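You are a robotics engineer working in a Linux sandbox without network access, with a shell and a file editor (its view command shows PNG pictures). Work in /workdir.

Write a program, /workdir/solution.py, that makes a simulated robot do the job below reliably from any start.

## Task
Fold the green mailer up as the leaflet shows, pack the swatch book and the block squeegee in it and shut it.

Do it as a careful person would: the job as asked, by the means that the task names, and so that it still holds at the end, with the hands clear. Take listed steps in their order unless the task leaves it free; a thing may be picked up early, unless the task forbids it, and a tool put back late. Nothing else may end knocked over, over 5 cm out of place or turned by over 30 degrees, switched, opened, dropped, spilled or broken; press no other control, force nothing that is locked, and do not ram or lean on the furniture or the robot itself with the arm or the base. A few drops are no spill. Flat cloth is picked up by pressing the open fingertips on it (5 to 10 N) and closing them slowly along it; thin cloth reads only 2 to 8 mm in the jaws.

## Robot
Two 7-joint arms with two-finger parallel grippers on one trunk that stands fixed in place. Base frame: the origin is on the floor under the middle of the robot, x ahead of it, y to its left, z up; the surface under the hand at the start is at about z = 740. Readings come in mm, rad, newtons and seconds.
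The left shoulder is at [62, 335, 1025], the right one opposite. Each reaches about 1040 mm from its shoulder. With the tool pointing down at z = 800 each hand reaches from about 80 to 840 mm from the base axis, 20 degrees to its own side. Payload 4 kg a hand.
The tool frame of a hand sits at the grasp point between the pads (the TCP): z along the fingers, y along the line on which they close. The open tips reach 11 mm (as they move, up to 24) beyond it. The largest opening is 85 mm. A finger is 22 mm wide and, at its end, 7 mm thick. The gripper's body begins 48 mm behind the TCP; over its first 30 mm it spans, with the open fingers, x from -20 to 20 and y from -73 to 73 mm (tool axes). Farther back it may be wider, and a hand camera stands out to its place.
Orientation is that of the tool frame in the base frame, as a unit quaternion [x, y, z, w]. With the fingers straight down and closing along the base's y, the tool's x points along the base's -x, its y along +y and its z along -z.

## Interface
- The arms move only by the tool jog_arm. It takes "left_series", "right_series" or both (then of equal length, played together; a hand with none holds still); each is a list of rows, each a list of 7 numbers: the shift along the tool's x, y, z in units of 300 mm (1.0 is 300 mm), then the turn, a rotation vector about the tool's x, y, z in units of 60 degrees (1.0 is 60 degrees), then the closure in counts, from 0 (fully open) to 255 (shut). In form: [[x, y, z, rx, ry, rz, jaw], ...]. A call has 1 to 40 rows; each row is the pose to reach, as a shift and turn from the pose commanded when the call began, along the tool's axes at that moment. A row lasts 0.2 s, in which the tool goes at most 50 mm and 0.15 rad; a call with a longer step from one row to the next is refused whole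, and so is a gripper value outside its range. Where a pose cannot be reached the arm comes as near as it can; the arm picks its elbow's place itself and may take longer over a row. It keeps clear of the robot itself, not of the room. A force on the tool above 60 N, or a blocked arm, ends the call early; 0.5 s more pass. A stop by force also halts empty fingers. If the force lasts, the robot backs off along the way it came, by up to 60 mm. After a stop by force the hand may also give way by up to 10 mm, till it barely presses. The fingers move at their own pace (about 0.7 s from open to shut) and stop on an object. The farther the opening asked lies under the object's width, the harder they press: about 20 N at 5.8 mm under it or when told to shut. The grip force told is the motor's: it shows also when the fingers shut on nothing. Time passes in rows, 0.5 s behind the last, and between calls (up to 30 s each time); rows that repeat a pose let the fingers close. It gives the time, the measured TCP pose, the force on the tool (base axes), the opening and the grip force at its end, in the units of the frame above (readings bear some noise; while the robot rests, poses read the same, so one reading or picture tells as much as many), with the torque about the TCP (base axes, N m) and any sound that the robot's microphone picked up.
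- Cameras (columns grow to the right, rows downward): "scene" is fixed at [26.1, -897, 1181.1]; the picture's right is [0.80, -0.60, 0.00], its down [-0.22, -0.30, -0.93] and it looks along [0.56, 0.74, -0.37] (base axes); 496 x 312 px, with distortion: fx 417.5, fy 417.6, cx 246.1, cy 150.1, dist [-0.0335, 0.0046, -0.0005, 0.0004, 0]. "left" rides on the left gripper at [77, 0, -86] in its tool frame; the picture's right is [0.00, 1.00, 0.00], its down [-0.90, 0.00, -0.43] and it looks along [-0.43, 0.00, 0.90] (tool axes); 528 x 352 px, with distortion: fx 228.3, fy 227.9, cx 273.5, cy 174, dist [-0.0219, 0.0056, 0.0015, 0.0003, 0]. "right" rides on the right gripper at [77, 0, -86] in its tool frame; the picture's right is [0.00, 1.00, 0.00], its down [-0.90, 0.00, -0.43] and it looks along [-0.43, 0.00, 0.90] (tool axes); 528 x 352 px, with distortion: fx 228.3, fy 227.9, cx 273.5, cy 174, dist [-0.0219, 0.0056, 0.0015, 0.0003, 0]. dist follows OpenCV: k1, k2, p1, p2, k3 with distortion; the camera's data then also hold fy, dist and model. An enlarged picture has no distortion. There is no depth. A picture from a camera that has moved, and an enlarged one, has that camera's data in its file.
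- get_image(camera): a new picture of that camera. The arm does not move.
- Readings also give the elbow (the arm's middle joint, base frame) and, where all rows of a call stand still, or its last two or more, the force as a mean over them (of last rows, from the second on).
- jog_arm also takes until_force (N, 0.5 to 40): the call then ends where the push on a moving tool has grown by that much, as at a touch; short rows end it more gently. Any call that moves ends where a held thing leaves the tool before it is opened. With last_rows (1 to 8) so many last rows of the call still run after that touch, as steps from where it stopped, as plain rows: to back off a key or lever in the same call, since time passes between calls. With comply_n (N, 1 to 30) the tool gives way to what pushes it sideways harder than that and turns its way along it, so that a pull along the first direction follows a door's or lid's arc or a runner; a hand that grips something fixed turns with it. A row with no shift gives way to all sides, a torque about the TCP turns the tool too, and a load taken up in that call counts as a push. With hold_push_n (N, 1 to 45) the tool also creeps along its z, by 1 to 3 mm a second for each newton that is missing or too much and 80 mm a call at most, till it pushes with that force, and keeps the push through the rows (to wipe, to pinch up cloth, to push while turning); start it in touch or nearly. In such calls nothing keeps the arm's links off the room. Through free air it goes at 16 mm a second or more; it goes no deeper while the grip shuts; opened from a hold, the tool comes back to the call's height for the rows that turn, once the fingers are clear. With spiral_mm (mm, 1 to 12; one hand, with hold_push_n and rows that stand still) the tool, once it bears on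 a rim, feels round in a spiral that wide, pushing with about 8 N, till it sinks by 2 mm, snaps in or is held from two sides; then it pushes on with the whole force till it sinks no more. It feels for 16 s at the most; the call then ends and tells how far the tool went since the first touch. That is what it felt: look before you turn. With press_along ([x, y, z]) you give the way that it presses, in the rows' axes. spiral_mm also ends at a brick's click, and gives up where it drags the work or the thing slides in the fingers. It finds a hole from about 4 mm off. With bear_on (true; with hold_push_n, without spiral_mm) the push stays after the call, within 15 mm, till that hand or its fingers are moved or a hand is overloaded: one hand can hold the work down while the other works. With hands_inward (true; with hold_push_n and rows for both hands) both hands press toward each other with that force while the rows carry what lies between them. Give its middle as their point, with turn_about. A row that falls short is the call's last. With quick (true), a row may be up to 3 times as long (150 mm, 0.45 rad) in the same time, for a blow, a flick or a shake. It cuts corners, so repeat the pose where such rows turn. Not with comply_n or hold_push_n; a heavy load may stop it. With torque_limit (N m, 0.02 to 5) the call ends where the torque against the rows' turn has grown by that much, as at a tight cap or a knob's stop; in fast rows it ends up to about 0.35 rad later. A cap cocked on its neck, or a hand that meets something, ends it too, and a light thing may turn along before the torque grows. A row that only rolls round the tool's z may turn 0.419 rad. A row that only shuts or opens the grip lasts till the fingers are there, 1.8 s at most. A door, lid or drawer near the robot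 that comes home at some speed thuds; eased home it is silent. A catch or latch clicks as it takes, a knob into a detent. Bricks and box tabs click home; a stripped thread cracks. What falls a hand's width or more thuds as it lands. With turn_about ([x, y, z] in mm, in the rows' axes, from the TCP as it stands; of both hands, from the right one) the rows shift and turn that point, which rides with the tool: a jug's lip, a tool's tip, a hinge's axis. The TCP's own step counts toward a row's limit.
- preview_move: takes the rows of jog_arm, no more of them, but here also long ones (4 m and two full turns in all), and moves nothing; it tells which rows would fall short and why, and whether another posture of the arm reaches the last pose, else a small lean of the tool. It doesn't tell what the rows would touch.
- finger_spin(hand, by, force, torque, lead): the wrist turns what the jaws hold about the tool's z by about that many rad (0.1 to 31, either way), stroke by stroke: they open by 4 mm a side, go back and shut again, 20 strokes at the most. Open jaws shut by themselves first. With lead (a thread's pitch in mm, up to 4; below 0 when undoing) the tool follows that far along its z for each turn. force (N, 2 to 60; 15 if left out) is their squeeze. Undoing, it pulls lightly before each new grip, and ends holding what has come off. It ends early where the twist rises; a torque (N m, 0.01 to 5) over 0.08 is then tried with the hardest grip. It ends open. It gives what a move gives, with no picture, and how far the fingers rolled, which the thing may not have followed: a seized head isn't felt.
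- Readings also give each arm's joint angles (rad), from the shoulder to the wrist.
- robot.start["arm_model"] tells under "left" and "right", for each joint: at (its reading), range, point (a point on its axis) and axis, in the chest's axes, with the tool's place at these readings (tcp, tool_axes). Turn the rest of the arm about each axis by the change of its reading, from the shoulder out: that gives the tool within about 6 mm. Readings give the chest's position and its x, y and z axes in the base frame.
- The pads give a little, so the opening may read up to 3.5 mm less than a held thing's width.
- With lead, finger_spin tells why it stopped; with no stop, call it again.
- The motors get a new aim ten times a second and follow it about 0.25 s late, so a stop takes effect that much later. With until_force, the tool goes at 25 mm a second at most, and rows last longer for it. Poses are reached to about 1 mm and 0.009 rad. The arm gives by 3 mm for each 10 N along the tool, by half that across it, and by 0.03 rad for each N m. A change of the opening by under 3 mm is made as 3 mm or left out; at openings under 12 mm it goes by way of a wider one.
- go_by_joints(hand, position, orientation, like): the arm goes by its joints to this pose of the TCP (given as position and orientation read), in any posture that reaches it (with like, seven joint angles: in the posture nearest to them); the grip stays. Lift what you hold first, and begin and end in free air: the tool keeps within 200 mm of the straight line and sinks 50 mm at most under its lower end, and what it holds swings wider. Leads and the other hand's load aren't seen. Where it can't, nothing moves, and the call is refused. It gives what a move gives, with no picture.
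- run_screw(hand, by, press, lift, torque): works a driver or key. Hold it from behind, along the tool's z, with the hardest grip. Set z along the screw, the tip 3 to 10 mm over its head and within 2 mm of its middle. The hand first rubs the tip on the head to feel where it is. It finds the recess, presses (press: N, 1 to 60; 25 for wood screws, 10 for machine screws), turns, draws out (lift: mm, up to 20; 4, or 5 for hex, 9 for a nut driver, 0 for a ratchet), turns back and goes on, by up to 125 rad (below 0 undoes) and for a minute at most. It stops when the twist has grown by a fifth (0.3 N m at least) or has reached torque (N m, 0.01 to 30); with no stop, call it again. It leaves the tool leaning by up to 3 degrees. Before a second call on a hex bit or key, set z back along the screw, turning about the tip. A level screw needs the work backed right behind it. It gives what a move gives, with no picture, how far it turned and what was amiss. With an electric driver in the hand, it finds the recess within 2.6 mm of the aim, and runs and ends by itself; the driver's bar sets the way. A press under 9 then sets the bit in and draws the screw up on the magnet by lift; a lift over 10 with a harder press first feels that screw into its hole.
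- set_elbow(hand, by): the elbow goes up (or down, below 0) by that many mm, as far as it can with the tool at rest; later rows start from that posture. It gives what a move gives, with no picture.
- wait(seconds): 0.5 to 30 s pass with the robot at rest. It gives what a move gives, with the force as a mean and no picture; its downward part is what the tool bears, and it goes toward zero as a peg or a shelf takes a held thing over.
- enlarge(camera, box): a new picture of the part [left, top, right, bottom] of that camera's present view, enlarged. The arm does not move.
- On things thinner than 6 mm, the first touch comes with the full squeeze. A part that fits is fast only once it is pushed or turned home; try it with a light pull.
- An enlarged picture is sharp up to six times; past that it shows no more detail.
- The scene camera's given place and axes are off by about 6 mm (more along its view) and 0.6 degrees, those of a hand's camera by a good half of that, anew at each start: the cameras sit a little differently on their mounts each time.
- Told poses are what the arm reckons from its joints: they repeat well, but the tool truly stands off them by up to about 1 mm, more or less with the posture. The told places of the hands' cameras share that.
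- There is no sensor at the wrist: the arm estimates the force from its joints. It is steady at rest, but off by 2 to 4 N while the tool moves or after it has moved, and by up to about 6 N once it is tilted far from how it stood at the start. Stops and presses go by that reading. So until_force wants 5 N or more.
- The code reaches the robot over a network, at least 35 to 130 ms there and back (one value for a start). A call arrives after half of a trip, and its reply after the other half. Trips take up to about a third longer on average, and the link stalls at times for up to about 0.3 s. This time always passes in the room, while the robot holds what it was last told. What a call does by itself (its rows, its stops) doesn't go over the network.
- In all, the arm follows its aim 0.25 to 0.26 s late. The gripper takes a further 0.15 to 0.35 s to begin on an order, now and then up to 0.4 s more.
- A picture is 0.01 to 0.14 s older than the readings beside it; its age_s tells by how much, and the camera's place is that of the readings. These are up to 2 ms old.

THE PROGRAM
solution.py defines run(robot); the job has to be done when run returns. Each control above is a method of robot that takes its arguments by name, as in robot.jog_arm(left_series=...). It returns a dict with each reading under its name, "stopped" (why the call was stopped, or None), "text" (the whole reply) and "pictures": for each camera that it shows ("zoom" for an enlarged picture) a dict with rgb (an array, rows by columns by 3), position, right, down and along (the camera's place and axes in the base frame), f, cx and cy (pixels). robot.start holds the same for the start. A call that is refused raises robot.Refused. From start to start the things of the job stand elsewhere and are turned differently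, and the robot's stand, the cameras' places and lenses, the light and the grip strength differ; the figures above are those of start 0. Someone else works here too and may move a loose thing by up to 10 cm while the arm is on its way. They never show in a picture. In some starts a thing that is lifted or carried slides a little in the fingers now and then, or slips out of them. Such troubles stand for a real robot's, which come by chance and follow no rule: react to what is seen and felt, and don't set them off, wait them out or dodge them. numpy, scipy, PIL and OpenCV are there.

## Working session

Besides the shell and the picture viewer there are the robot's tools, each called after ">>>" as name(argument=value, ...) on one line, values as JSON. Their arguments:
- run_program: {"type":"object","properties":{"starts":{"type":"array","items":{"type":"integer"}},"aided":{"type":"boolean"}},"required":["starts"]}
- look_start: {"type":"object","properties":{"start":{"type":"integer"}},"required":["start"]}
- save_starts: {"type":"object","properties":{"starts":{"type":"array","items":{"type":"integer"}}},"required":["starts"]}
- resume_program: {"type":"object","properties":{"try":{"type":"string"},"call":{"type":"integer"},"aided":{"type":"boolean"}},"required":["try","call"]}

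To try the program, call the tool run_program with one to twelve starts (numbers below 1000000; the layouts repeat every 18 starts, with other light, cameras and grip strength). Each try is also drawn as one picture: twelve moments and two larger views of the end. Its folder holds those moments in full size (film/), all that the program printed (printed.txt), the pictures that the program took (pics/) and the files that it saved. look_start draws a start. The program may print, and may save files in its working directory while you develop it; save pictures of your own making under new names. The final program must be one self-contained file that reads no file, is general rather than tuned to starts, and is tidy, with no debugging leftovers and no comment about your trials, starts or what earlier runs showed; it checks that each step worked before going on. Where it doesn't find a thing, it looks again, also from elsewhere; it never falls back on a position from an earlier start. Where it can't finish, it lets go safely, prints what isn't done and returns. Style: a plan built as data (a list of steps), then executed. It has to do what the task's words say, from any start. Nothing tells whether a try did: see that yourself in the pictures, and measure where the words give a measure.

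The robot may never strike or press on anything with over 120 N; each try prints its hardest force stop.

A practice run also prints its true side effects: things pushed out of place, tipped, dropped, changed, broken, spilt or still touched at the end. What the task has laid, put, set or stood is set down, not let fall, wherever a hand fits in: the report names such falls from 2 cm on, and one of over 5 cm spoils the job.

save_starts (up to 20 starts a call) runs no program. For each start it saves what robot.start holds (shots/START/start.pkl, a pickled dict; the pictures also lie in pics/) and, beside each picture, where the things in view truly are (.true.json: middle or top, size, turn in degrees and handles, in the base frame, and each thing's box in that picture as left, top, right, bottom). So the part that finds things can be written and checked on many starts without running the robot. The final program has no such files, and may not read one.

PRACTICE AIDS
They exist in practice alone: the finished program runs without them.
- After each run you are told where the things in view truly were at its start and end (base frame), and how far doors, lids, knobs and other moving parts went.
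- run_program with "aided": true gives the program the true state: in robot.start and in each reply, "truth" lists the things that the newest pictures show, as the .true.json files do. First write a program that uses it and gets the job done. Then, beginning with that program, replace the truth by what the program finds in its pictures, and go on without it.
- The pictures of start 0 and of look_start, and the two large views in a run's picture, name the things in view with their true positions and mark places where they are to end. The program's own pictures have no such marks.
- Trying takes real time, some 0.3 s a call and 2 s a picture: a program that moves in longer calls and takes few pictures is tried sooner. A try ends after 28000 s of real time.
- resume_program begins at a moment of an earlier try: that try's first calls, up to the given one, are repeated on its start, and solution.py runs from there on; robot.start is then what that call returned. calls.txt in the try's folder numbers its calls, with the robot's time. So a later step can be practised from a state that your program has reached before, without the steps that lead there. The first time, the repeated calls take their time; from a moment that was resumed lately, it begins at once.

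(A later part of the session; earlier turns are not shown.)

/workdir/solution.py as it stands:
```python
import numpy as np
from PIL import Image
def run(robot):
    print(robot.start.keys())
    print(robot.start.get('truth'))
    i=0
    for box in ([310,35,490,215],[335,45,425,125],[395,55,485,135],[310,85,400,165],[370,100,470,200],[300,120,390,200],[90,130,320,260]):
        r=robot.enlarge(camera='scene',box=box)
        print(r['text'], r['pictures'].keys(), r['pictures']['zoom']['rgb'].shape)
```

View /tmp/a.png

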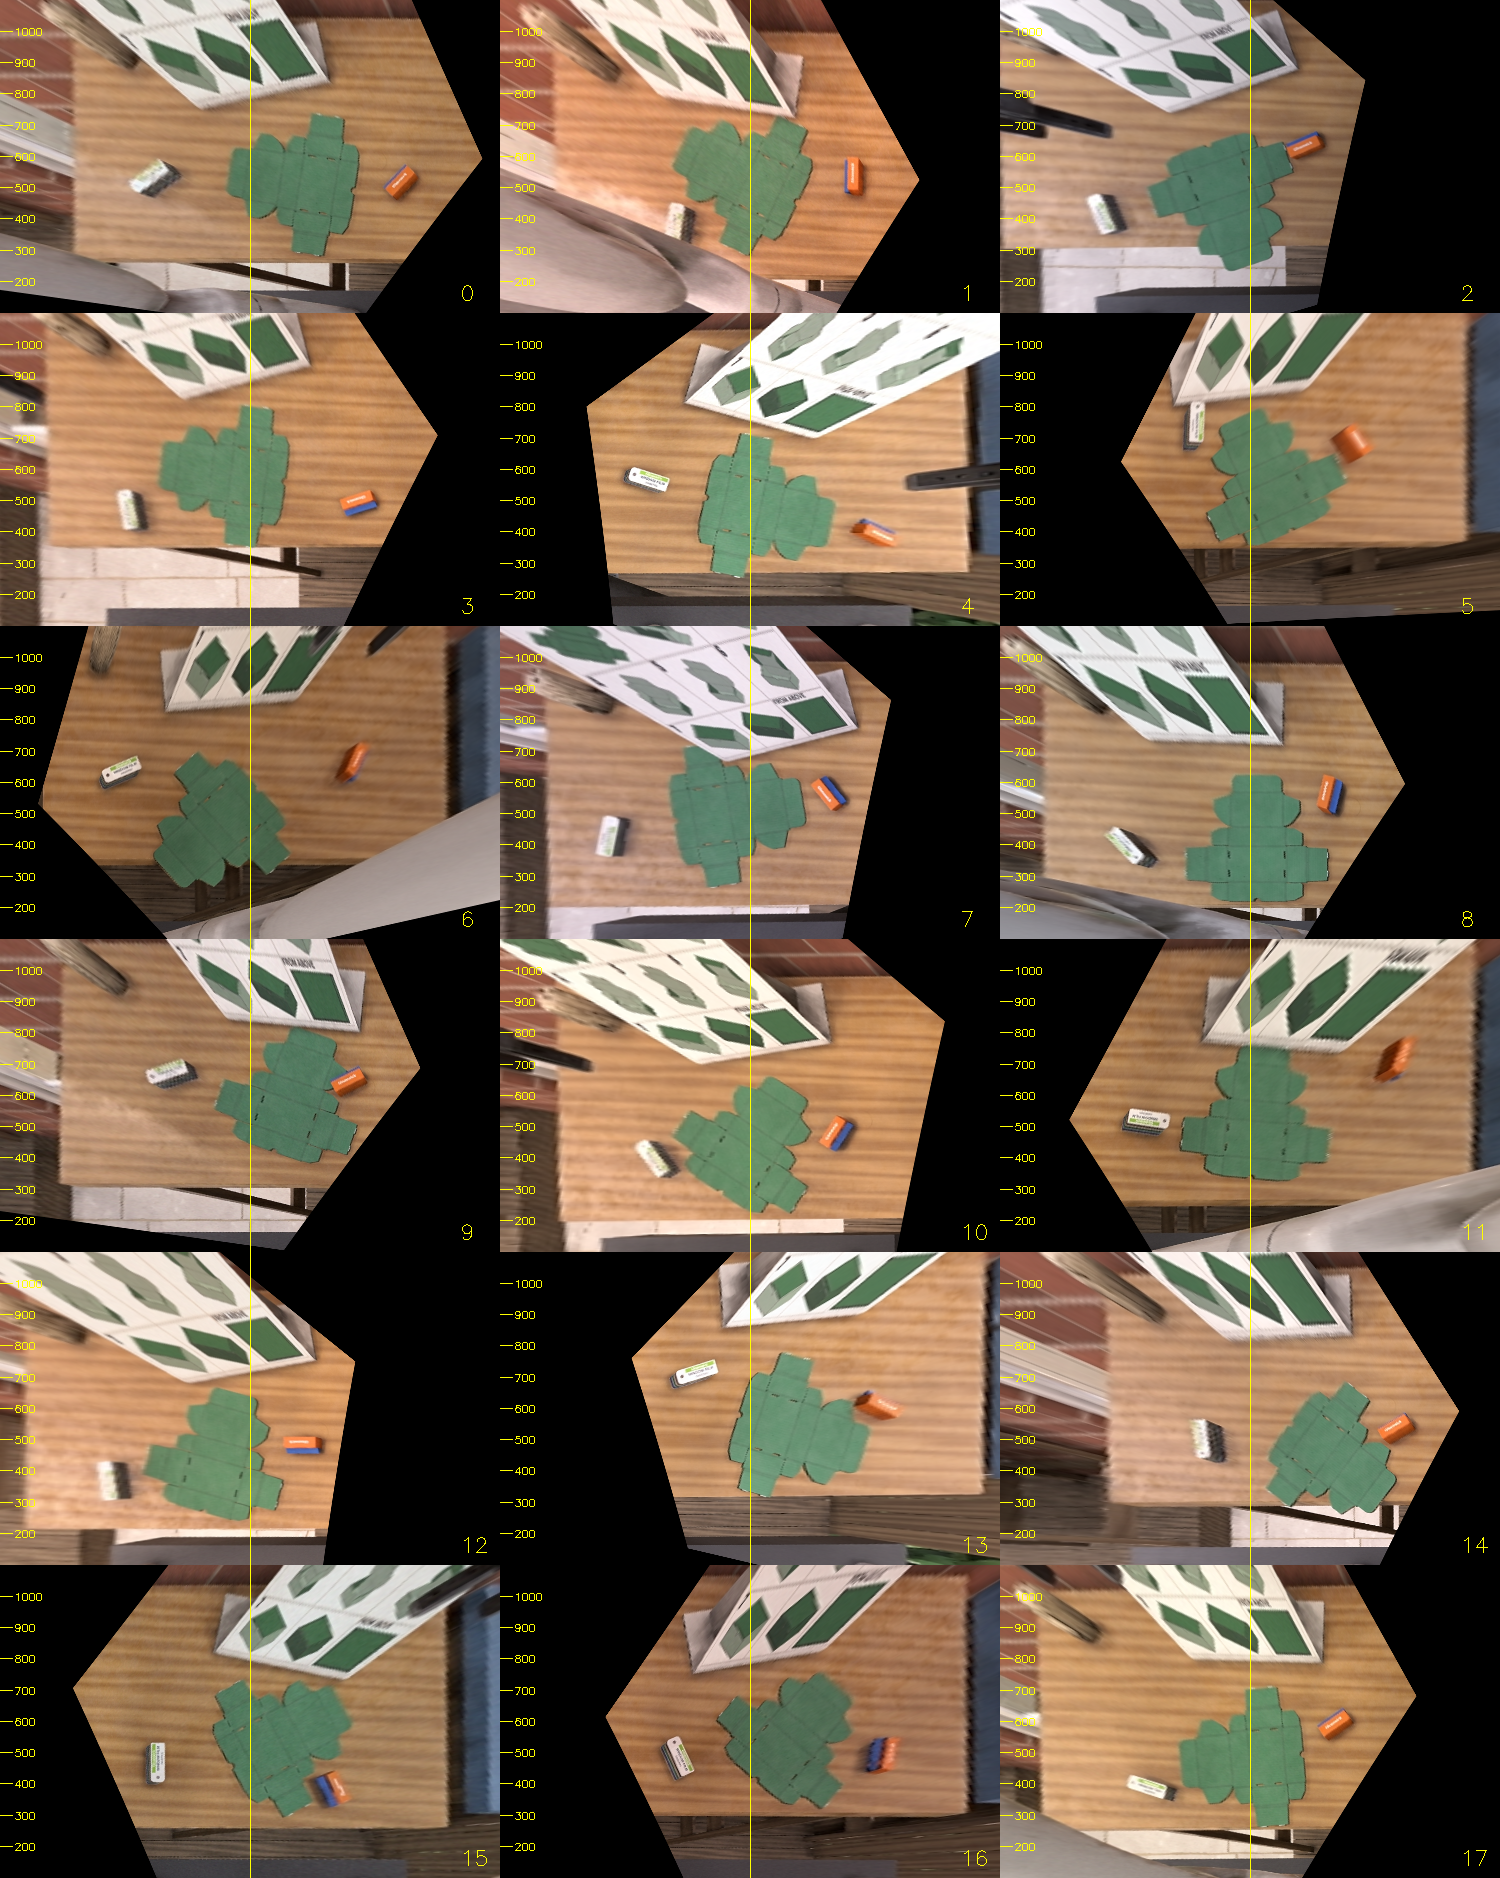

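```bash
mkdir -p /workdir/dev; cd /workdir/dev; cat > lib.py <<'E'
import numpy as np, cv2, time, json
from scipy.spatial.transform import Rotation as Rot
np.set_printoptions(precision=1,suppress=True,linewidth=200)
def rot(axis,deg):
    a=np.array(axis,float); return Rot.from_rotvec(a/np.linalg.norm(a)*np.radians(deg)).as_matrix()
X,Y,Z=np.eye(3)
DOWN=np.diag([-1.,1,-1])
def V(*a): return np.array(a,float)
def reach(jaw):
    w=42.7*(1-jaw/255.)
    return 11+np.sqrt(57.5**2-(w-5.7)**2)-44
class Bot:
    def __init__(s,robot):
        s.r=robot; s.last=robot.start; s.cmd={}; s.n=0
        for h in ('left','right'):
            s.cmd[h]=[*s.meas(h), 255*(1-min(1,s.last[h+'_gripper_width']/85.))]
            if s.cmd[h][2]>245: s.cmd[h][2]=255
    def meas(s,h):
        return np.array(s.last[h+'_position'],float),Rot.from_quat(s.last[h+'_orientation']).as_matrix()
    def force(s,h): return np.array(s.last[h+'_wrist_force'])
    def sync(s,h): s.cmd[h][:2]=s.meas(h)
    def rows(s,keys,v=200,w=0.7):
        cur={h:list(s.cmd[h]) for h in s.cmd}; out=[]
        for k in keys:
            n=1
            for h,g in k.items():
                if h=='n': n=max(n,g); continue
                if h=='v': continue
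                n=max(n,np.linalg.norm(g[0]-cur[h][0])/(k.get('v',v)*.2),Rot.from_matrix(cur[h][1].T@g[1]).magnitude()/(w*.2))
            n=int(np.ceil(n-1e-6))
            for i in range(1,n+1):
                row={}
                for h in cur:
                    if h in k:
                        g=k[h]; t=i/n
                        row[h]=[cur[h][0]+(g[0]-cur[h][0])*t,cur[h][1]@Rot.from_rotvec(Rot.from_matrix(cur[h][1].T@g[1]).as_rotvec()*t).as_matrix(),g[2] if len(g)>2 and g[2] is not None else cur[h][2]]
                    else: row[h]=cur[h]
                out.append(row)
            cur=out[-1]
        return out
    def series(s,rows,hands):
        a={}
        for h in hands:
            p0,R0,_=s.cmd[h]
            a[h+'_series']=[[*map(float,R0.T@(r[h][0]-p0)/300),*map(float,Rot.from_matrix(R0.T@r[h][1]).as_rotvec()/np.radians(60)),float(r[h][2])] for r in rows]
        return a
    def go(s,*keys,v=200,w=0.7,**kw):
        hands=[h for h in s.cmd if any(h in k for k in keys)]
        rows=s.rows(keys,v,w)
        while rows:
            n=min(40,len(rows))
            for i in range(n):
                if any(Rot.from_matrix(s.cmd[h][1].T@rows[i][h][1]).magnitude()>2.8 for h in hands): n=i;break
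            part,rows=rows[:n],rows[n:]
            s.last=s.r.jog_arm(**s.series(part,hands),**kw); s.n+=1
            for h in hands: s.cmd[h]=list(part[-1][h])
            if s.last['stopped'] or 'hold_push_n' in kw:
                for h in hands: s.sync(h)
                if s.last['stopped']:
                    print('  stopped:',s.last['stopped']); break
        return s.last
    def extra(s):
        return [l for l in s.last['text'].split('\n') if not l.startswith(('left_','right_','chest','clock'))]
    def show(s,tag=''):
        o=f"[{s.n}] {tag} t={s.last['clock']}"
        for h in s.cmd:
            p,R=s.meas(h); o+=f" | {h[0]} p{p} e{p-s.cmd[h][0]} a{np.degrees(Rot.from_matrix(R.T@s.cmd[h][1]).magnitude()):.1f} F{s.force(h)} w{s.last[h+'_gripper_width']}"
        print(o,*s.extra())
    def truth(s,r=None):
        return {t['name'].replace('green mailer ',''):t for t in (r or s.last).get('truth',[])}
    def angles(s,r=None):
        T=s.truth(r); o=' '.join(''.join(w[0] for w in n.split())+f"={t['now']:.0f}" for n,t in sorted(T.items()) if 'now' in t and abs(t['now'])>.6)
        if 'green mailer' in T: o+=f"  box {T['green mailer']['centre']} {T['green mailer']['yaw']} tilt {T['green mailer']['tilt']}"
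        return o
    def zoom(s,P,half=200,cam='scene'):
        c=s.r.start['pictures'].get(cam) if not hasattr(s,'scene') else s.scene
        if c is None: c=s.scene=s.r.get_image(camera='scene')['pictures']['scene']; s.n+=1
        d=P-c['position']; z=d@c['along']; u=c['cx']+c['f']*(d@c['right'])/z; v=c['cy']+c['f']*(d@c['down'])/z; k=half*c['f']/z
        r=s.r.enlarge(camera=cam,box=[int(max(0,u-k)),int(max(0,v-k*.63)),int(min(496,u+k)),int(min(312,v+k*.63))]); s.n+=1
        return r
E
cat > mk.sh <<'E'
#!/bin/bash
cd /workdir/dev; cat "$@" > /workdir/solution.py; python3 -m py_compile /workdir/solution.py
E
chmod +x mk.sh
cat > mont.py <<'E'
import sys,glob,numpy as np,cv2,os
run=sorted(glob.glob('/workdir/runs/*'))[-1] if sys.argv[1]=='-' else glob.glob('/workdir/runs/'+sys.argv[1]+'*')[0]
pat=sys.argv[2] if len(sys.argv)>2 else '*'
cols=int(sys.argv[3]) if len(sys.argv)>3 else 3
f=sorted(glob.glob(run+'/pics/'+pat+'.png')) if not pat.startswith('/') else sorted(glob.glob(run+pat))
if len(sys.argv)>4: f=eval('f['+sys.argv[4]+']')
ims=[]
for x in f:
    im=cv2.resize(cv2.imread(x),(496,320)); cv2.putText(im,os.path.basename(x)[:-4],(3,14),0,.5,(0,255,255),1); ims.append(im)
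while len(ims)%cols: ims.append(ims[0]*0)
cv2.imwrite('/tmp/a.png',np.vstack([np.hstack(ims[i:i+cols]) for i in range(0,len(ims),cols)])); print(run,len(f))
E
cat > e1.py <<'E'
def run(robot):
    b=Bot(robot); T=b.truth(); c=V(*T['green mailer']['centre']); 
    t0=time.time()
    # top view of the blank
    Rv=rot(Y,25.4)@DOWN
    b.go({'left':(V(480,10,960),Rv,0),'right':(V(480,-350,1000),DOWN,0)}); b.show('view'); print(b.last['text']); print(b.last['pictures'].keys(),time.time()-t0)
    for box in ([130,60,400,240],[130,160,400,340],[20,60,290,240],[250,60,520,240]):
        robot.enlarge(camera='left',box=box)
    # look at the right gripper
    Rl=rot(X,-64.6)@rot(Z,-90)@DOWN
    b.go({'left':(V(480,100,1000),Rl,0),'right':(V(480,-130,950),rot(Z,90)@DOWN,0)}); b.show('grip')
    robot.enlarge(camera='left',box=[140,40,410,220])
    b.go({'right':(V(480,-130,950),rot(Z,90)@DOWN,255),'n':6}); b.show('grip')
    robot.enlarge(camera='left',box=[140,40,410,220])
    b.go({'right':(V(480,-130,950),DOWN,255),'n':6}); b.show('grip')
    robot.enlarge(camera='left',box=[140,40,410,220])
    print(time.time()-t0)
E
./mk.sh lib.py e1.py
```

```text
(no output)
```

>>> run_program(starts=[11], aided=true)

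```text
start 11: the program ran to its end; ended at 12 s after 11 calls; force stops 0; side effects: none; picture: runs/003_start11/film.png
truly, at the start (base frame, mm): green mailer middle [447.0, 11.0, 741.0], turned -95.0 degrees; swatch book middle [493.0, 353.0, 749.0], turned 81.0 degrees; green mailer inside top [451.0, 11.0, 743.0], turned -95.0 degrees; block squeegee middle [669.0, -388.0, 748.0], turned 161.0 degrees; green mailer left inner wall middle [465.0, 201.0, 741.0], turned to 0.0 degrees (shut 90.0, open 0.0); green mailer left wall top middle [462.0, 168.0, 741.0], turned to 0.0 degrees (shut 90.0, open 0.0); green mailer left outer wall middle [458.0, 134.0, 741.0], turned to -0.0 degrees (shut 90.0, open 0.0); green mailer left back ear middle [543.0, 117.0, 741.0], turned to 0.0 degrees (shut 90.0, open 0.0); green mailer left front ear middle [372.0, 133.0, 741.0], turned to -0.0 degrees (shut 90.0, open 0.0); green mailer right back ear middle [521.0, -112.0, 741.0], turned to 0.0 degrees (shut 90.0, open 0.0); green mailer right inner wall middle [428.0, -179.0, 741.0], turned to 0.0 degrees (shut 90.0, open 0.0); green mailer left lid wing middle [629.0, 98.0, 741.0], turned to 0.0 degrees (shut 90.0, open 0.0); green mailer right wall top middle [432.0, -146.0, 741.0], turned to 0.0 degrees (shut 90.0, open 0.0); green mailer right outer wall middle [435.0, -113.0, 741.0], turned to -0.0 degrees (shut 90.0, open 0.0); green mailer right lid wing middle [609.0, -110.0, 741.0], turned to 0.0 degrees (shut 90.0, open 0.0); green mailer back wall middle [533.0, 3.0, 741.0], turned to -0.0 degrees (shut 90.0, open 0.0)
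truly, at the end (base frame, mm): green mailer middle [447.0, 11.0, 741.0], turned -95.0 degrees; swatch book middle [493.0, 353.0, 749.0], turned 81.0 degrees; green mailer inside top [451.0, 11.0, 743.0], turned -95.0 degrees; block squeegee middle [669.0, -388.0, 748.0], turned 161.0 degrees; green mailer right wall top middle [432.0, -146.0, 741.0], turned to 0.0 degrees (shut 90.0, open 0.0); green mailer right back ear middle [521.0, -112.0, 741.0], turned to 0.0 degrees (shut 90.0, open 0.0); green mailer right inner wall middle [428.0, -179.0, 741.0], turned to 0.0 degrees (shut 90.0, open 0.0); green mailer right outer wall middle [435.0, -113.0, 741.0], turned to -0.0 degrees (shut 90.0, open 0.0); green mailer right lid wing middle [609.0, -110.0, 741.0], turned to 0.0 degrees (shut 90.0, open 0.0); green mailer right front ear middle [350.0, -95.0, 741.0], turned to -0.0 degrees (shut 90.0, open 0.0); green mailer left outer wall middle [458.0, 134.0, 741.0], turned to -0.0 degrees (shut 90.0, open 0.0); green mailer left back ear middle [543.0, 117.0, 741.0], turned to 0.0 degrees (shut 90.0, open 0.0); green mailer left wall top middle [462.0, 168.0, 741.0], turned to 0.0 degrees (shut 90.0, open 0.0); green mailer back wall middle [533.0, 3.0, 741.0], turned to -0.0 degrees (shut 90.0, open 0.0); green mailer left inner wall middle [465.0, 201.0, 741.0], turned to 0.0 degrees (shut 90.0, open 0.0); green mailer left front ear middle [372.0, 133.0, 741.0], turned to -0.0 degrees (shut 90.0, open 0.0)
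truly, parts that move: green mailer left inner wall turns from 90 (shut) to 0 (open) degrees: 0 at the start, 0 to 0 on the way, 0 at the end; green mailer left wall top turns from 90 (shut) to 0 (open) degrees: 0 at the start, 0 to 0 on the way, 0 at the end; green mailer left outer wall turns from 90 (shut) to 0 (open) degrees: -0 at the start, -0 to -0 on the way, -0 at the end; green mailer left back ear turns from 90 (shut) to 0 (open) degrees: 0 at the start, 0 to 0 on the way, 0 at the end; green mailer left front ear turns from 90 (shut) to 0 (open) degrees: -0 at the start, -0 to -0 on the way, -0 at the end; green mailer right back ear turns from 90 (shut) to 0 (open) degrees: 0 at the start, 0 to 0 on the way, 0 at the end; green mailer right inner wall turns from 90 (shut) to 0 (open) degrees: 0 at the start, 0 to 0 on the way, 0 at the end; green mailer left lid wing turns from 90 (shut) to 0 (open) degrees: 0 at the start, 0 to 0 on the way, 0 at the end
[1] view t=1.8 | l p[479.6  10.4 959.8] e[-0.4  0.4 -0.2] a0.3 F[0.4 0.3 0.1] w85.2 | r p[ 479.3 -349.9  999.3] e[-0.7  0.1 -0.7] a0.3 F[-0.5 -0.2 -0.5] w85.2 left joints allow a turn about the tool's z of: [1.047, -5.76] right joints allow a turn about the tool's z of: [6.283, -0.873]
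clock: 1.8
left_position: [479.6, 10.4, 959.8]
left_orientation: [-0.002, 0.975, 0.0, -0.221]
left_wrist_force: [0.4, 0.3, 0.1]
left_wrist_torque: [0.08, 0.01, 0.01]
left_gripper_width: 85.2
left_grasp_force: 0.1
left_joint angles: [0.22, 1.072, -1.042, 0.808, 0.503, 1.854, 2.19]
left_elbow: [420.0, 257.9, 1231.1]
right_position: [479.3, -349.9, 999.3]
right_orientation: [-0.001, 1.0, 0.002, 0.0]
right_wrist_force: [-0.5, -0.2, -0.5]
right_wrist_torque: [0.07, 0.01, 0.03]
right_gripper_width: 85.2
right_grasp_force: 0.1
right_joint angles: [-0.648, 0.44, -0.867, 1.621, 0.347, 1.243, 2.857]
right_elbow: [195.0, -442.1, 1408.0]
left joints allow a turn about the tool's z of: [1.047, -5.76]
right joints allow a turn about the tool's z of: [6.283, -0.873]
chest position: [-0.1, 0.1, 1024.7]
chest axes: [[1.0, -0.0001, 0.0], [0.0001, 1.0, 0.0], [0.0, 0.0, 1.0]]
dict_keys([]) 1.1980342864990234
[2] grip t=6.0 | l p[479.9  89.3 994.9] e[ -0.1 -10.7  -5.1] a14.5 F[-0.3 -1.6 -2. ] w85.2 | r p[ 478.9 -150.9  953.9] e[ -1.1 -20.9   3.9] a9.1 F[-0.1 -0.9 -0.7] w85.2 left hand out of reach, approached as far as the arm can: row 14 (row 14: joint 7 at its end (1 is at the shoulder); short by 5.0 mm and 0.122 rad) right hand out of reach, approached as far as the arm can: row 14 (row 14: joint 6, 7 at its end (1 is at the shoulder); short by 6.0 mm and 0.052 rad) left joints allow a turn about the tool's z of: [0.0, -6.283] right joints allow a turn about the tool's z of: [6.283, 0.0]
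[3] grip t=8.8 | l p[479.5  89.1 994.9] e[ -0.5 -10.9  -5.1] a14.6 F[-0.3 -1.6 -2. ] w85.2 | r p[ 478.8 -151.   954.1] e[ -1.2 -21.    4.1] a9.1 F[-0.1 -0.9 -0.6] w0.0 right joints allow a turn about the tool's z of: [6.283, 0.0]
[4] grip t=11.8 | l p[479.5  89.1 994.9] e[ -0.5 -10.9  -5.1] a14.6 F[-0.3 -1.5 -2. ] w85.2 | r p[ 478.9 -151.1  954.7] e[ -1.1 -21.1   4.7] a8.8 F[-0.4 -0.9 -1. ] w0.0 right joints allow a turn about the tool's z of: [5.585, -1.571]
15.190367698669434
```

```bash
cd /workdir/dev; python3 mont.py - '*zoom' 3
```

```text
/workdir/runs/003_start11 7
```

View /tmp/a.png

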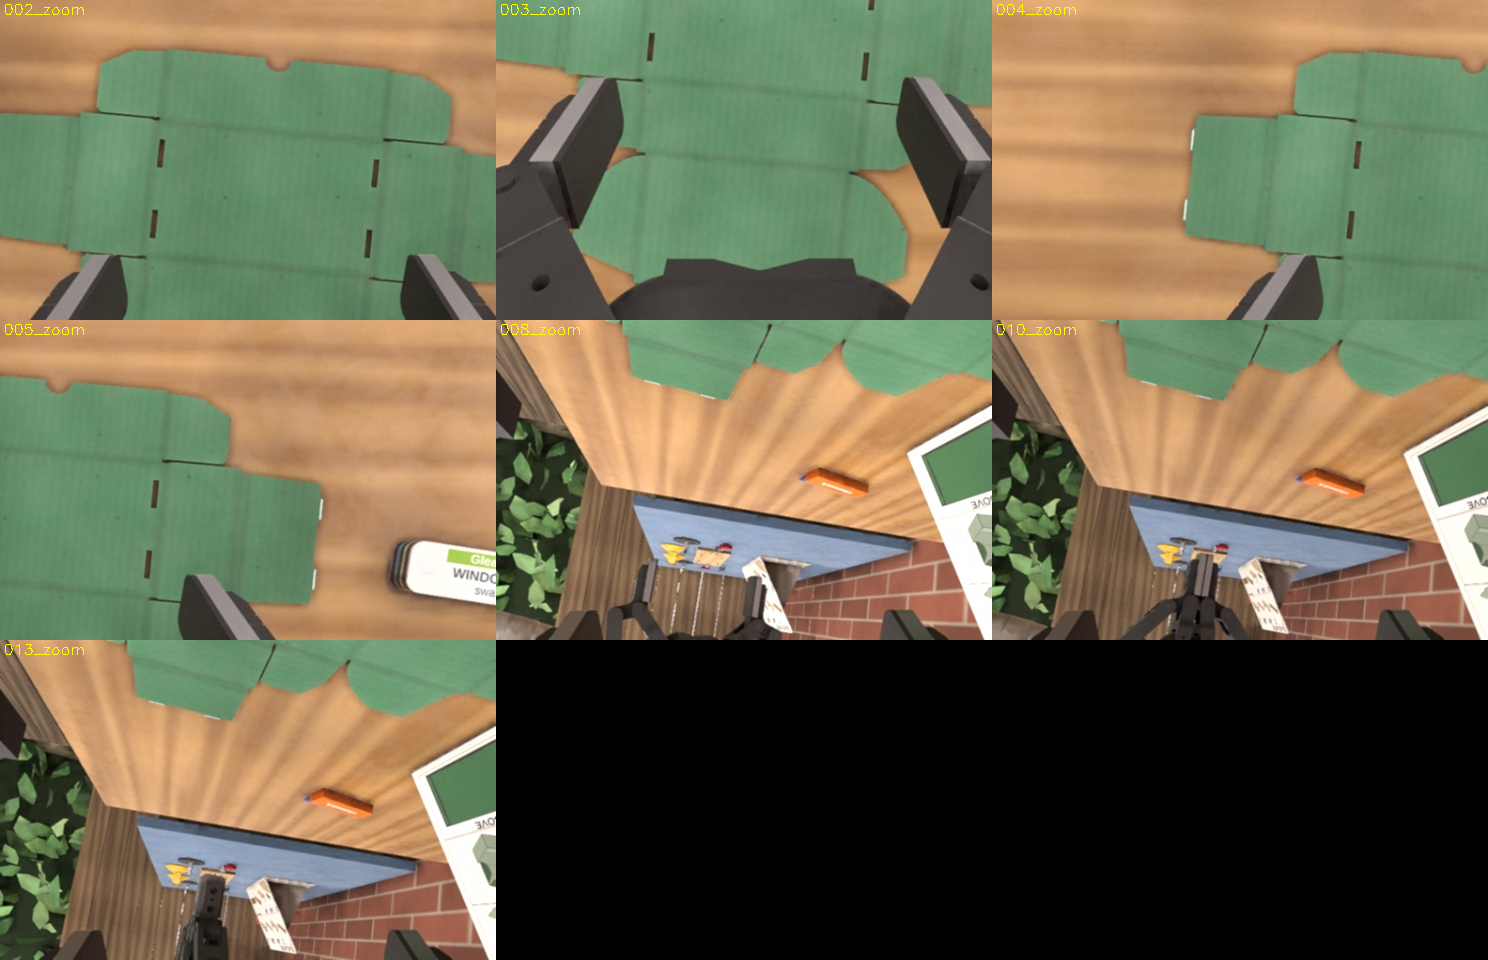

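```bash
cd /workdir/dev; cat > orth.py <<'E'
import json,numpy as np,cv2,sys
def load(f):
    p={k:np.array(v) for k,v in json.load(open(f+'.json')).items()}; p['rgb']=cv2.imread(f+'.png'); return p
def proj(p,P):
    P=P-p['position']; zc=P@p['along'];x=P@p['right']/zc;y=P@p['down']/zc
    k1,k2,p1,p2,k3=p.get('dist',np.zeros(5));r2=x*x+y*y;f=1+k1*r2+k2*r2*r2
    u=(x*f+2*p1*x*y+p2*(r2+2*x*x))*p['f']+p['cx'];v=(y*f+p1*(r2+2*y*y)+2*p2*x*y)*p.get('fy',p['f'])+p['cy']
    return u,v
if __name__=='__main__':
    a=np.radians(-95.2);c=np.array([447,11.])
    res=1/3
    U,Vv=np.meshgrid(np.arange(-240,240,res),np.arange(300,-130,-res))
    P=np.stack([c[0]+U*np.cos(a)-Vv*np.sin(a),c[1]+U*np.sin(a)+Vv*np.cos(a),U*0+743],-1)
    out=np.zeros(U.shape+(3,),'uint8')
    for n in ['003','004','005','002']:
        p=load(f'/workdir/runs/003_start11/pics/{n}_zoom'); u,v=proj(p,P)
        m=(u>1)&(v>1)&(u<p['rgb'].shape[1]-2)&(v<p['rgb'].shape[0]-2)
        out[m]=cv2.remap(p['rgb'],u.astype('f'),v.astype('f'),cv2.INTER_CUBIC)[m]
    for x in range(-220,240,20):
        for y in range(-120,300,20): cv2.circle(out,(int((x+240)*3),int((300-y)*3)),2 if x%100 or y%100 else 4,(0,255,255),-1)
    cv2.imwrite('/tmp/a.png',out)
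E
python3 orth.py; cat /workdir/runs/003_start11/pics/002_zoom.json
```

```text
{"position": [447.4, 9.3, 1070.5], "right": [-0.0026, 1.0, 0.0023], "down": [1.0, 0.0026, 0.0001], "along": [0.0001, 0.0023, -1.0], "f": 440.7, "cx": 280.8, "cy": 224.7, "age_s": 0.052}
```

View /tmp/a.png

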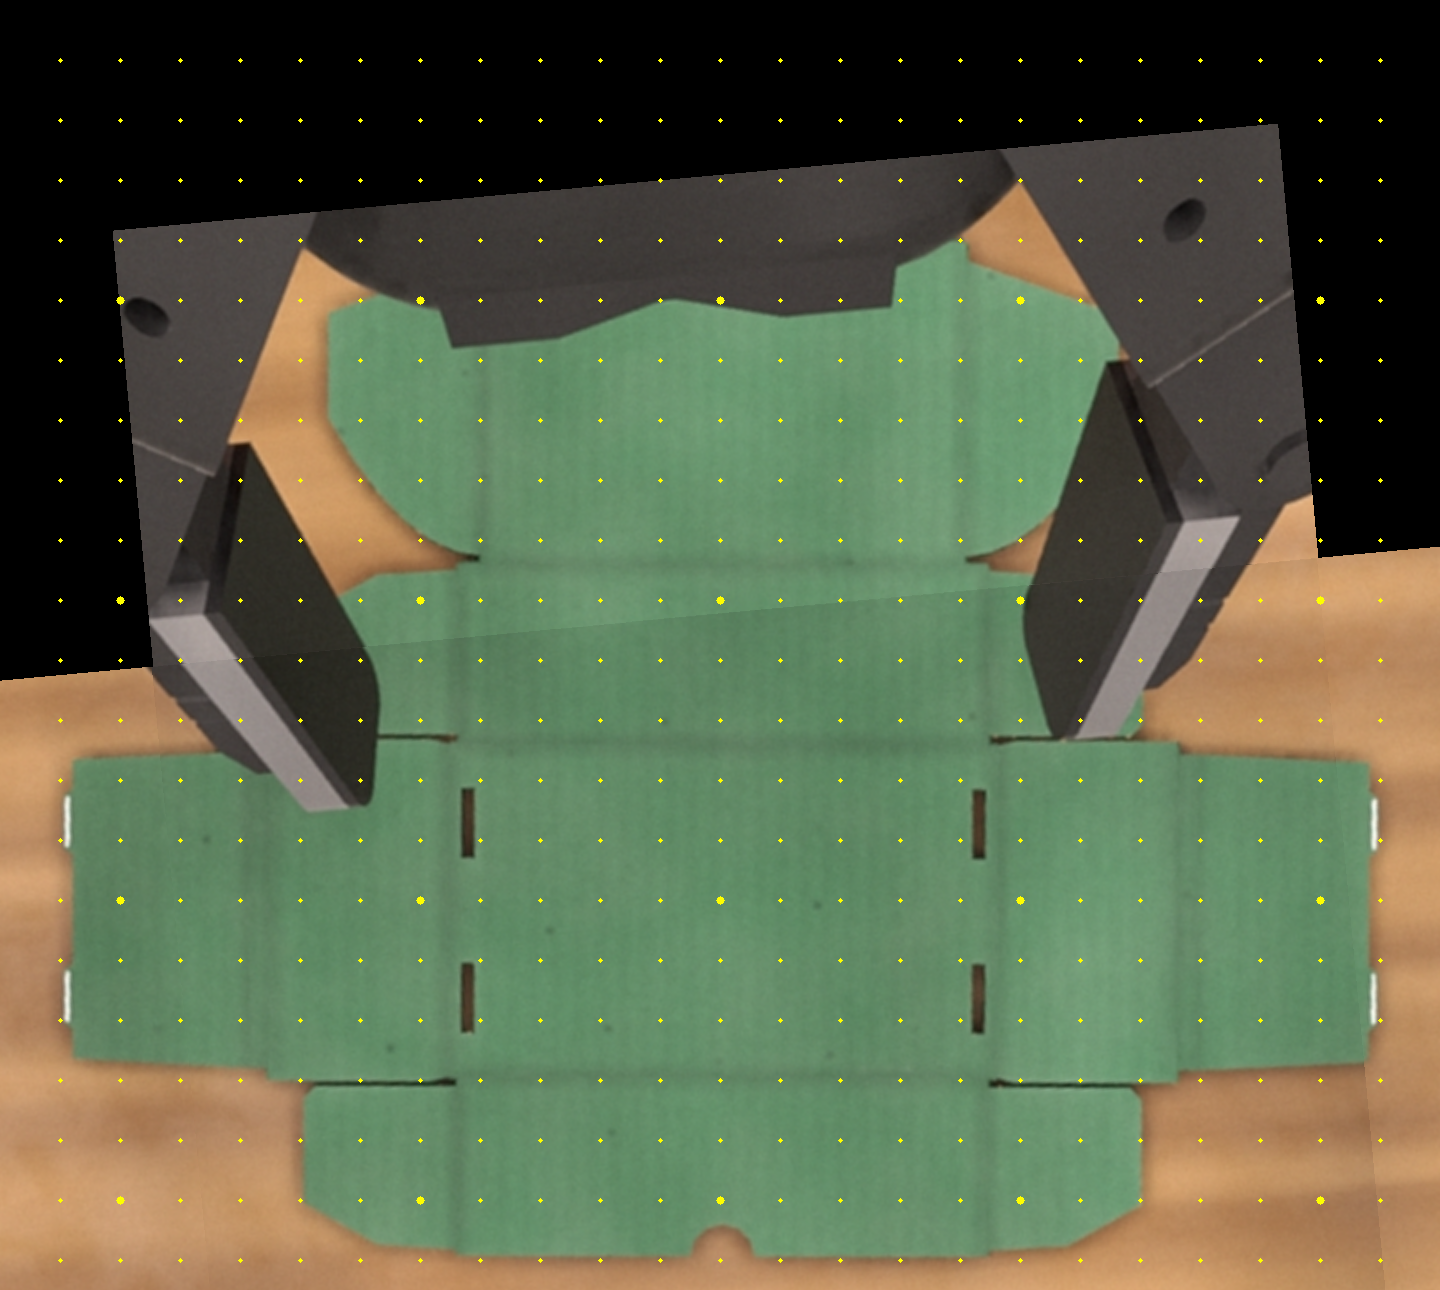

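```bash
cd /workdir/dev; python3 - <<'E'
s=open('lib.py').read()
s=s.replace("""            if s.last['stopped'] or 'hold_push_n' in kw:""","""            for h in hands:
                if h+' hand out of reach' in s.last['text']: print('  SHORT',s.extra()); s.sync(h)
            if s.last['stopped'] or 'hold_push_n' in kw:""")
s=s.replace("if not l.startswith(('left_','right_','chest','clock'))]","if not l.startswith(('left_','right_','chest','clock')) and 'joints allow' not in l]")
s+='''
def frame(b):
    T=b.truth(b.r.start if 'green mailer' not in b.truth() else None)
    c=V(*T['green mailer']['centre']); c[2]=740; return c,rot(Z,T['green mailer']['yaw'])
def tip(P,R,jaw=255,off=(0,0)):
    return (P-R@V(off[0],off[1],reach(jaw)),R,jaw)
'''
open('lib.py','w').write(s)
E
cat > e2.py <<'E'
def run(robot):
    b=Bot(robot); c,M=frame(b); M=rot(Z,-95.2)
    W=lambda u,v,z: c+M@V(u,v,z)
    Y0=M@rot(Z,90)
    RL=Y0@rot(X,-30)@DOWN; RR=Y0@rot(X,30)@DOWN
    print(RL[:,2],RR[:,2])
    def snap(tag):
        r=b.zoom(W(0,0,30),220); b.show(tag); print('    ',b.angles(r))
    # lowest edge of left is on its +y side; of right on its -y side
    L=lambda u,v,z: tip(W(u,v,z),RL,255,(0,7))
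    Rr=lambda u,v,z: tip(W(u,v,z),RR,255,(-11,-7))
    b.go({'left':L(-60,20,60),'right':Rr(45,-125,60)}); b.show('above')
    b.go({'left':L(-60,20,12),'right':Rr(45,-125,12)}); b.show('near')
    for z in (6,4,2,0,-2):
        b.go({'left':L(-60,20,z),'right':Rr(45,-125,max(z,0))},{'n':3}); b.show(f'z{z}')
    b.go({'right':Rr(45,-125,0.7)})
    for v in (-119,-117.5,-116,-114.5):
        b.go({'right':Rr(45,v,0.7)},{'n':3}); b.show(f'v{v}')
    snap('edge')
    def arc(a,r=58): return Rr(45,-56.5-r*np.cos(np.radians(a)),0.7+r*np.sin(np.radians(a)))
    b.go(*[{'right':arc(a)} for a in range(2,12,2)]); snap('10')
    b.go(*[{'right':arc(a)} for a in range(12,32,3)]); snap('30')
E
./mk.sh lib.py e2.py
```

```text
(no output)
```

>>> run_program(starts=[11], aided=true)

```text
start 11: the program ran to its end; ended at 20 s after 17 calls; force stops 0; side effects: mailer is still touched; picture: runs/004_start11/film.png
truly, at the start (base frame, mm): green mailer middle [447.0, 11.0, 741.0], turned -95.0 degrees; swatch book middle [493.0, 353.0, 749.0], turned 81.0 degrees; green mailer inside top [451.0, 11.0, 743.0], turned -95.0 degrees; block squeegee middle [669.0, -388.0, 748.0], turned 161.0 degrees; green mailer left inner wall middle [465.0, 201.0, 741.0], turned to 0.0 degrees (shut 90.0, open 0.0); green mailer left wall top middle [462.0, 168.0, 741.0], turned to 0.0 degrees (shut 90.0, open 0.0); green mailer left outer wall middle [458.0, 134.0, 741.0], turned to -0.0 degrees (shut 90.0, open 0.0); green mailer left back ear middle [543.0, 117.0, 741.0], turned to 0.0 degrees (shut 90.0, open 0.0); green mailer left front ear middle [372.0, 133.0, 741.0], turned to -0.0 degrees (shut 90.0, open 0.0); green mailer right back ear middle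 [521.0, -112.0, 741.0], turned to 0.0 degrees (shut 90.0, open 0.0); green mailer right inner wall middle [428.0, -179.0, 741.0], turned to 0.0 degrees (shut 90.0, open 0.0); green mailer left lid wing middle [629.0, 98.0, 741.0], turned to 0.0 degrees (shut 90.0, open 0.0); green mailer right wall top middle [432.0, -146.0, 741.0], turned to 0.0 degrees (shut 90.0, open 0.0); green mailer right outer wall middle [435.0, -113.0, 741.0], turned to -0.0 degrees (shut 90.0, open 0.0); green mailer right lid wing middle [609.0, -110.0, 741.0], turned to 0.0 degrees (shut 90.0, open 0.0); green mailer back wall middle [533.0, 3.0, 741.0], turned to -0.0 degrees (shut 90.0, open 0.0)
truly, at the end (base frame, mm): green mailer middle [448.0, 10.0, 741.0], turned -95.0 degrees; swatch book middle [493.0, 353.0, 749.0], turned 81.0 degrees; green mailer inside top [452.0, 10.0, 743.0], turned -95.0 degrees; block squeegee middle [669.0, -388.0, 748.0], turned 161.0 degrees; green mailer left outer wall middle [458.0, 134.0, 741.0], turned to 0.0 degrees (shut 90.0, open 0.0); green mailer front wall middle [362.0, 18.0, 742.0], turned to 1.3 degrees (shut 90.0, open 0.0); green mailer left back ear middle [543.0, 118.0, 742.0], turned to 0.0 degrees (shut 90.0, open 0.0); green mailer right front ear middle [353.0, -97.0, 742.0], turned to 0.0 degrees (shut 90.0, open 0.0); green mailer left wall top middle [461.0, 168.0, 742.0], turned to -0.0 degrees (shut 90.0, open 0.0); green mailer back wall middle [535.0, 3.0, 741.0], turned to 0.0 degrees (shut 90.0, open 0.0); green mailer left front ear middle [372.0, 132.0, 742.0], turned to 0.0 degrees (shut 90.0, open 0.0); green mailer left inner wall middle [464.0, 201.0, 742.0], turned to -0.0 degrees (shut 90.0, open 0.0);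 green mailer right outer wall middle [438.0, -113.0, 742.0], turned to 0.0 degrees (shut 90.0, open 0.0); green mailer left lid wing middle [629.0, 100.0, 741.0], turned to 0.0 degrees (shut 90.0, open 0.0); green mailer lid middle [620.0, -4.0, 742.0], turned to -0.0 degrees (shut 90.0, open 0.0); green mailer right wall top middle [435.0, -147.0, 742.0], turned to -0.0 degrees (shut 90.0, open 0.0)
truly, parts that move: green mailer left inner wall turns from 90 (shut) to 0 (open) degrees: 0 at the start, 0 to 0 on the way, -0 at the end; green mailer left wall top turns from 90 (shut) to 0 (open) degrees: 0 at the start, 0 to 0 on the way, -0 at the end; green mailer left outer wall turns from 90 (shut) to 0 (open) degrees: -0 at the start, -0 to -0 on the way, 0 at the end; green mailer left back ear turns from 90 (shut) to 0 (open) degrees: 0 at the start, 0 to 0 on the way, 0 at the end; green mailer left front ear turns from 90 (shut) to 0 (open) degrees: -0 at the start, -0 to -0 on the way, 0 at the end; green mailer right back ear turns from 90 (shut) to 0 (open) degrees: 0 at the start, 0 to 0 on the way, 0 at the end; green mailer right inner wall turns from 90 (shut) to 0 (open) degrees: 0 at the start, 0 to 0 on the way, 0 at the end; green mailer left lid wing turns from 90 (shut) to 0 (open) degrees: 0 at the start, 0 to 0 on the way, 0 at the end
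[-0.  -0.5 -0.9] [ 0.   0.5 -0.9]
[1] above t=2.4 | l p[472.1  74.8 824.7] e[-0.8 -0.2  0.2] a0.1 F[ 0.1 -1.   1. ] w0.0 | r p[306.7 -27.4 825.1] e[-0.2  0.1  0.6] a0.2 F[ 0.2 -0.3 -1.2] w0.0
[2] near t=3.5 | l p[472.6  74.7 776.5] e[-0.3 -0.3  0. ] a0.1 F[ 0.4 -0.8 -1.9] w0.0 | r p[306.6 -27.7 776.6] e[-0.3 -0.2  0.1] a0.2 F[ 2.   0.2 -0.6] w0.0
[3] z6 t=4.9 | l p[473.   74.8 771.1] e[ 0.1 -0.2  0.6] a0.1 F[-0.1 -0.2 -0.7] w0.0 | r p[306.9 -27.9 770.4] e[-0.  -0.4 -0.1] a0.2 F[-0.8 -1.2 -1.6] w0.0
[4] z4 t=6.2 | l p[473.   74.9 768.9] e[ 0.1 -0.1  0.4] a0.1 F[-0.5 -0.6 -1.2] w0.0 | r p[307.8 -27.3 768.5] e[0.9 0.2 0. ] a0.2 F[-0.4 -1.  -0.2] w0.0
[5] z2 t=7.5 | l p[472.9  74.7 766.8] e[-0.  -0.3  0.3] a0.1 F[ 0.  -0.6 -0.6] w0.0 | r p[307.6 -27.2 766.6] e[0.7 0.3 0.1] a0.2 F[ 0.8 -1.5 -0.3] w0.0
[6] z0 t=8.9 | l p[473.1  75.  765.5] e[0.2 0.  1. ] a0.1 F[ 0.3 -0.2  0.7] w0.0 | r p[307.8 -27.2 764.6] e[0.9 0.3 0.1] a0.2 F[-1.5 -1.1  1.4] w0.0
[7] z-2 t=10.2 | l p[473.1  75.  765. ] e[0.2 0.  2.5] a0.2 F[-0.5  0.3  4.7] w0.0 | r p[307.7 -27.2 764.6] e[0.8 0.3 0.1] a0.2 F[-1.5 -1.   1.3] w0.0
[9] v-119 t=12.4 | l p[473.1  75.  765. ] e[0.2 0.  2.5] a0.2 F[-0.3  0.2  4.7] w0.0 | r p[313.1 -27.7 765.2] e[0.2 0.4 0. ] a0.2 F[-0.6 -1.6 -0.5] w0.0
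[10] v-117.5 t=13.7 | l p[473.1  75.  765. ] e[0.2 0.  2.5] a0.2 F[-0.2  0.2  4.6] w0.0 | r p[314.1 -28.3 765.4] e[-0.3 -0.1  0.2] a0.2 F[-2.9 -1.5 -0.4] w0.0
[11] v-116 t=15.1 | l p[473.4  74.9 765.1] e[ 0.5 -0.1  2.6] a0.3 F[ 0.2 -0.1  4.5] w0.0 | r p[314.9 -28.5 765.6] e[-1.  -0.2  0.4] a0.3 F[-4.6 -1.8  0.8] w0.0
[12] v-114.5 t=16.4 | l p[473.7  75.1 765. ] e[0.8 0.1 2.5] a0.4 F[ 0.4 -0.2  4.6] w0.0 | r p[315.6 -28.9 765.5] e[-1.8 -0.4  0.3] a0.3 F[-4.7 -2.1  0.7] w0.0
[13] edge t=16.4 | l p[473.7  75.1 765. ] e[0.8 0.1 2.5] a0.4 F[ 0.4 -0.2  4.6] w0.0 | r p[315.6 -28.9 765.5] e[-1.8 -0.4  0.3] a0.3 F[-4.7 -2.1  0.7] w0.0
       box [448.0, 11.0, 741.0] -95.0 tilt 0
[15] 10 t=18.0 | l p[473.9  75.1 765. ] e[1.  0.1 2.5] a0.4 F[ 0.5 -0.6  4.4] w0.0 | r p[318.8 -28.1 775.1] e[ 0.5  0.4 -0.1] a0.2 F[ 0.4 -1.  -1.6] w0.0
     fw=1  box [448.0, 10.0, 741.0] -95.0 tilt 0
[17] 30 t=20.1 | l p[473.9  75.1 765. ] e[1.  0.1 2.5] a0.4 F[ 0.5 -0.5  4.5] w0.0 | r p[325.6 -28.8 793.9] e[ 0.5  0.4 -0.3] a0.1 F[-1.3 -0.2 -0.7] w0.0
     fw=1  box [448.0, 10.0, 741.0] -95.0 tilt 0
```

```bash
cd /workdir/dev; cat > e3.py <<'E'
def run(robot):
    b=Bot(robot); c=robot.start['pictures']['scene']
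    P=V(420,330,900)
    d=P-V(0,0,-50)-c['position']; d/=np.linalg.norm(d)
    # tool x pointing at the camera
    x=-d; z=-Z-(-Z@x)*x; z/=np.linalg.norm(z); R=np.c_[x,np.cross(z,x),z]
    R2=R@rot(Z,-90)
    for RR,j in ((R,0),(R,128),(R,255),(R2,255)):
        b.go({'left':(P,RR,j),'n':6},{'n':3}); b.show('pic'); print(b.last['left_orientation'])
        b.zoom(P-RR[:,2]*70,200)
        b.zoom(P-RR[:,2]*5,110)
    out=[]
    Y0=rot(Z,-90)
    for j in (255,0):
      for ax,a in [(X,0),(X,5),(X,15),(X,30),(X,45),(X,-15),(X,-30),(Y,5),(Y,15),(Y,30),(Y,45),(Y,60),(Y,-15),(Y,-30)]:
        if j==0 and a not in (0,15,30): continue
        R=Y0@DOWN@rot(ax,a)
        hy=7 if j else 49.5
        low=max(-(R@V(sx*11,sy*hy,reach(j)))[2] for sx in (-1,1) for sy in (-1,1))
        p=V(450,-330,740+low)
        b.go({'right':(p+V(0,0,25),R,j),'n':3})
        b.go({'right':(p+V(0,0,2),R,j)},{'right':(p-V(0,0,5),R,j),'n':3},{'n':3})
        m,Rm=b.meas('right')
        print(j,'XY'[int(ax[1])],a,'model %.1f true %.1f'%(low,m[2]-740),b.force('right'),np.round(-Rm[2],3).tolist(),b.last['right_gripper_width'])
        b.go({'right':(p+V(0,0,25),R,j)})
E
./mk.sh lib.py e3.py
```

```text
(no output)
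```

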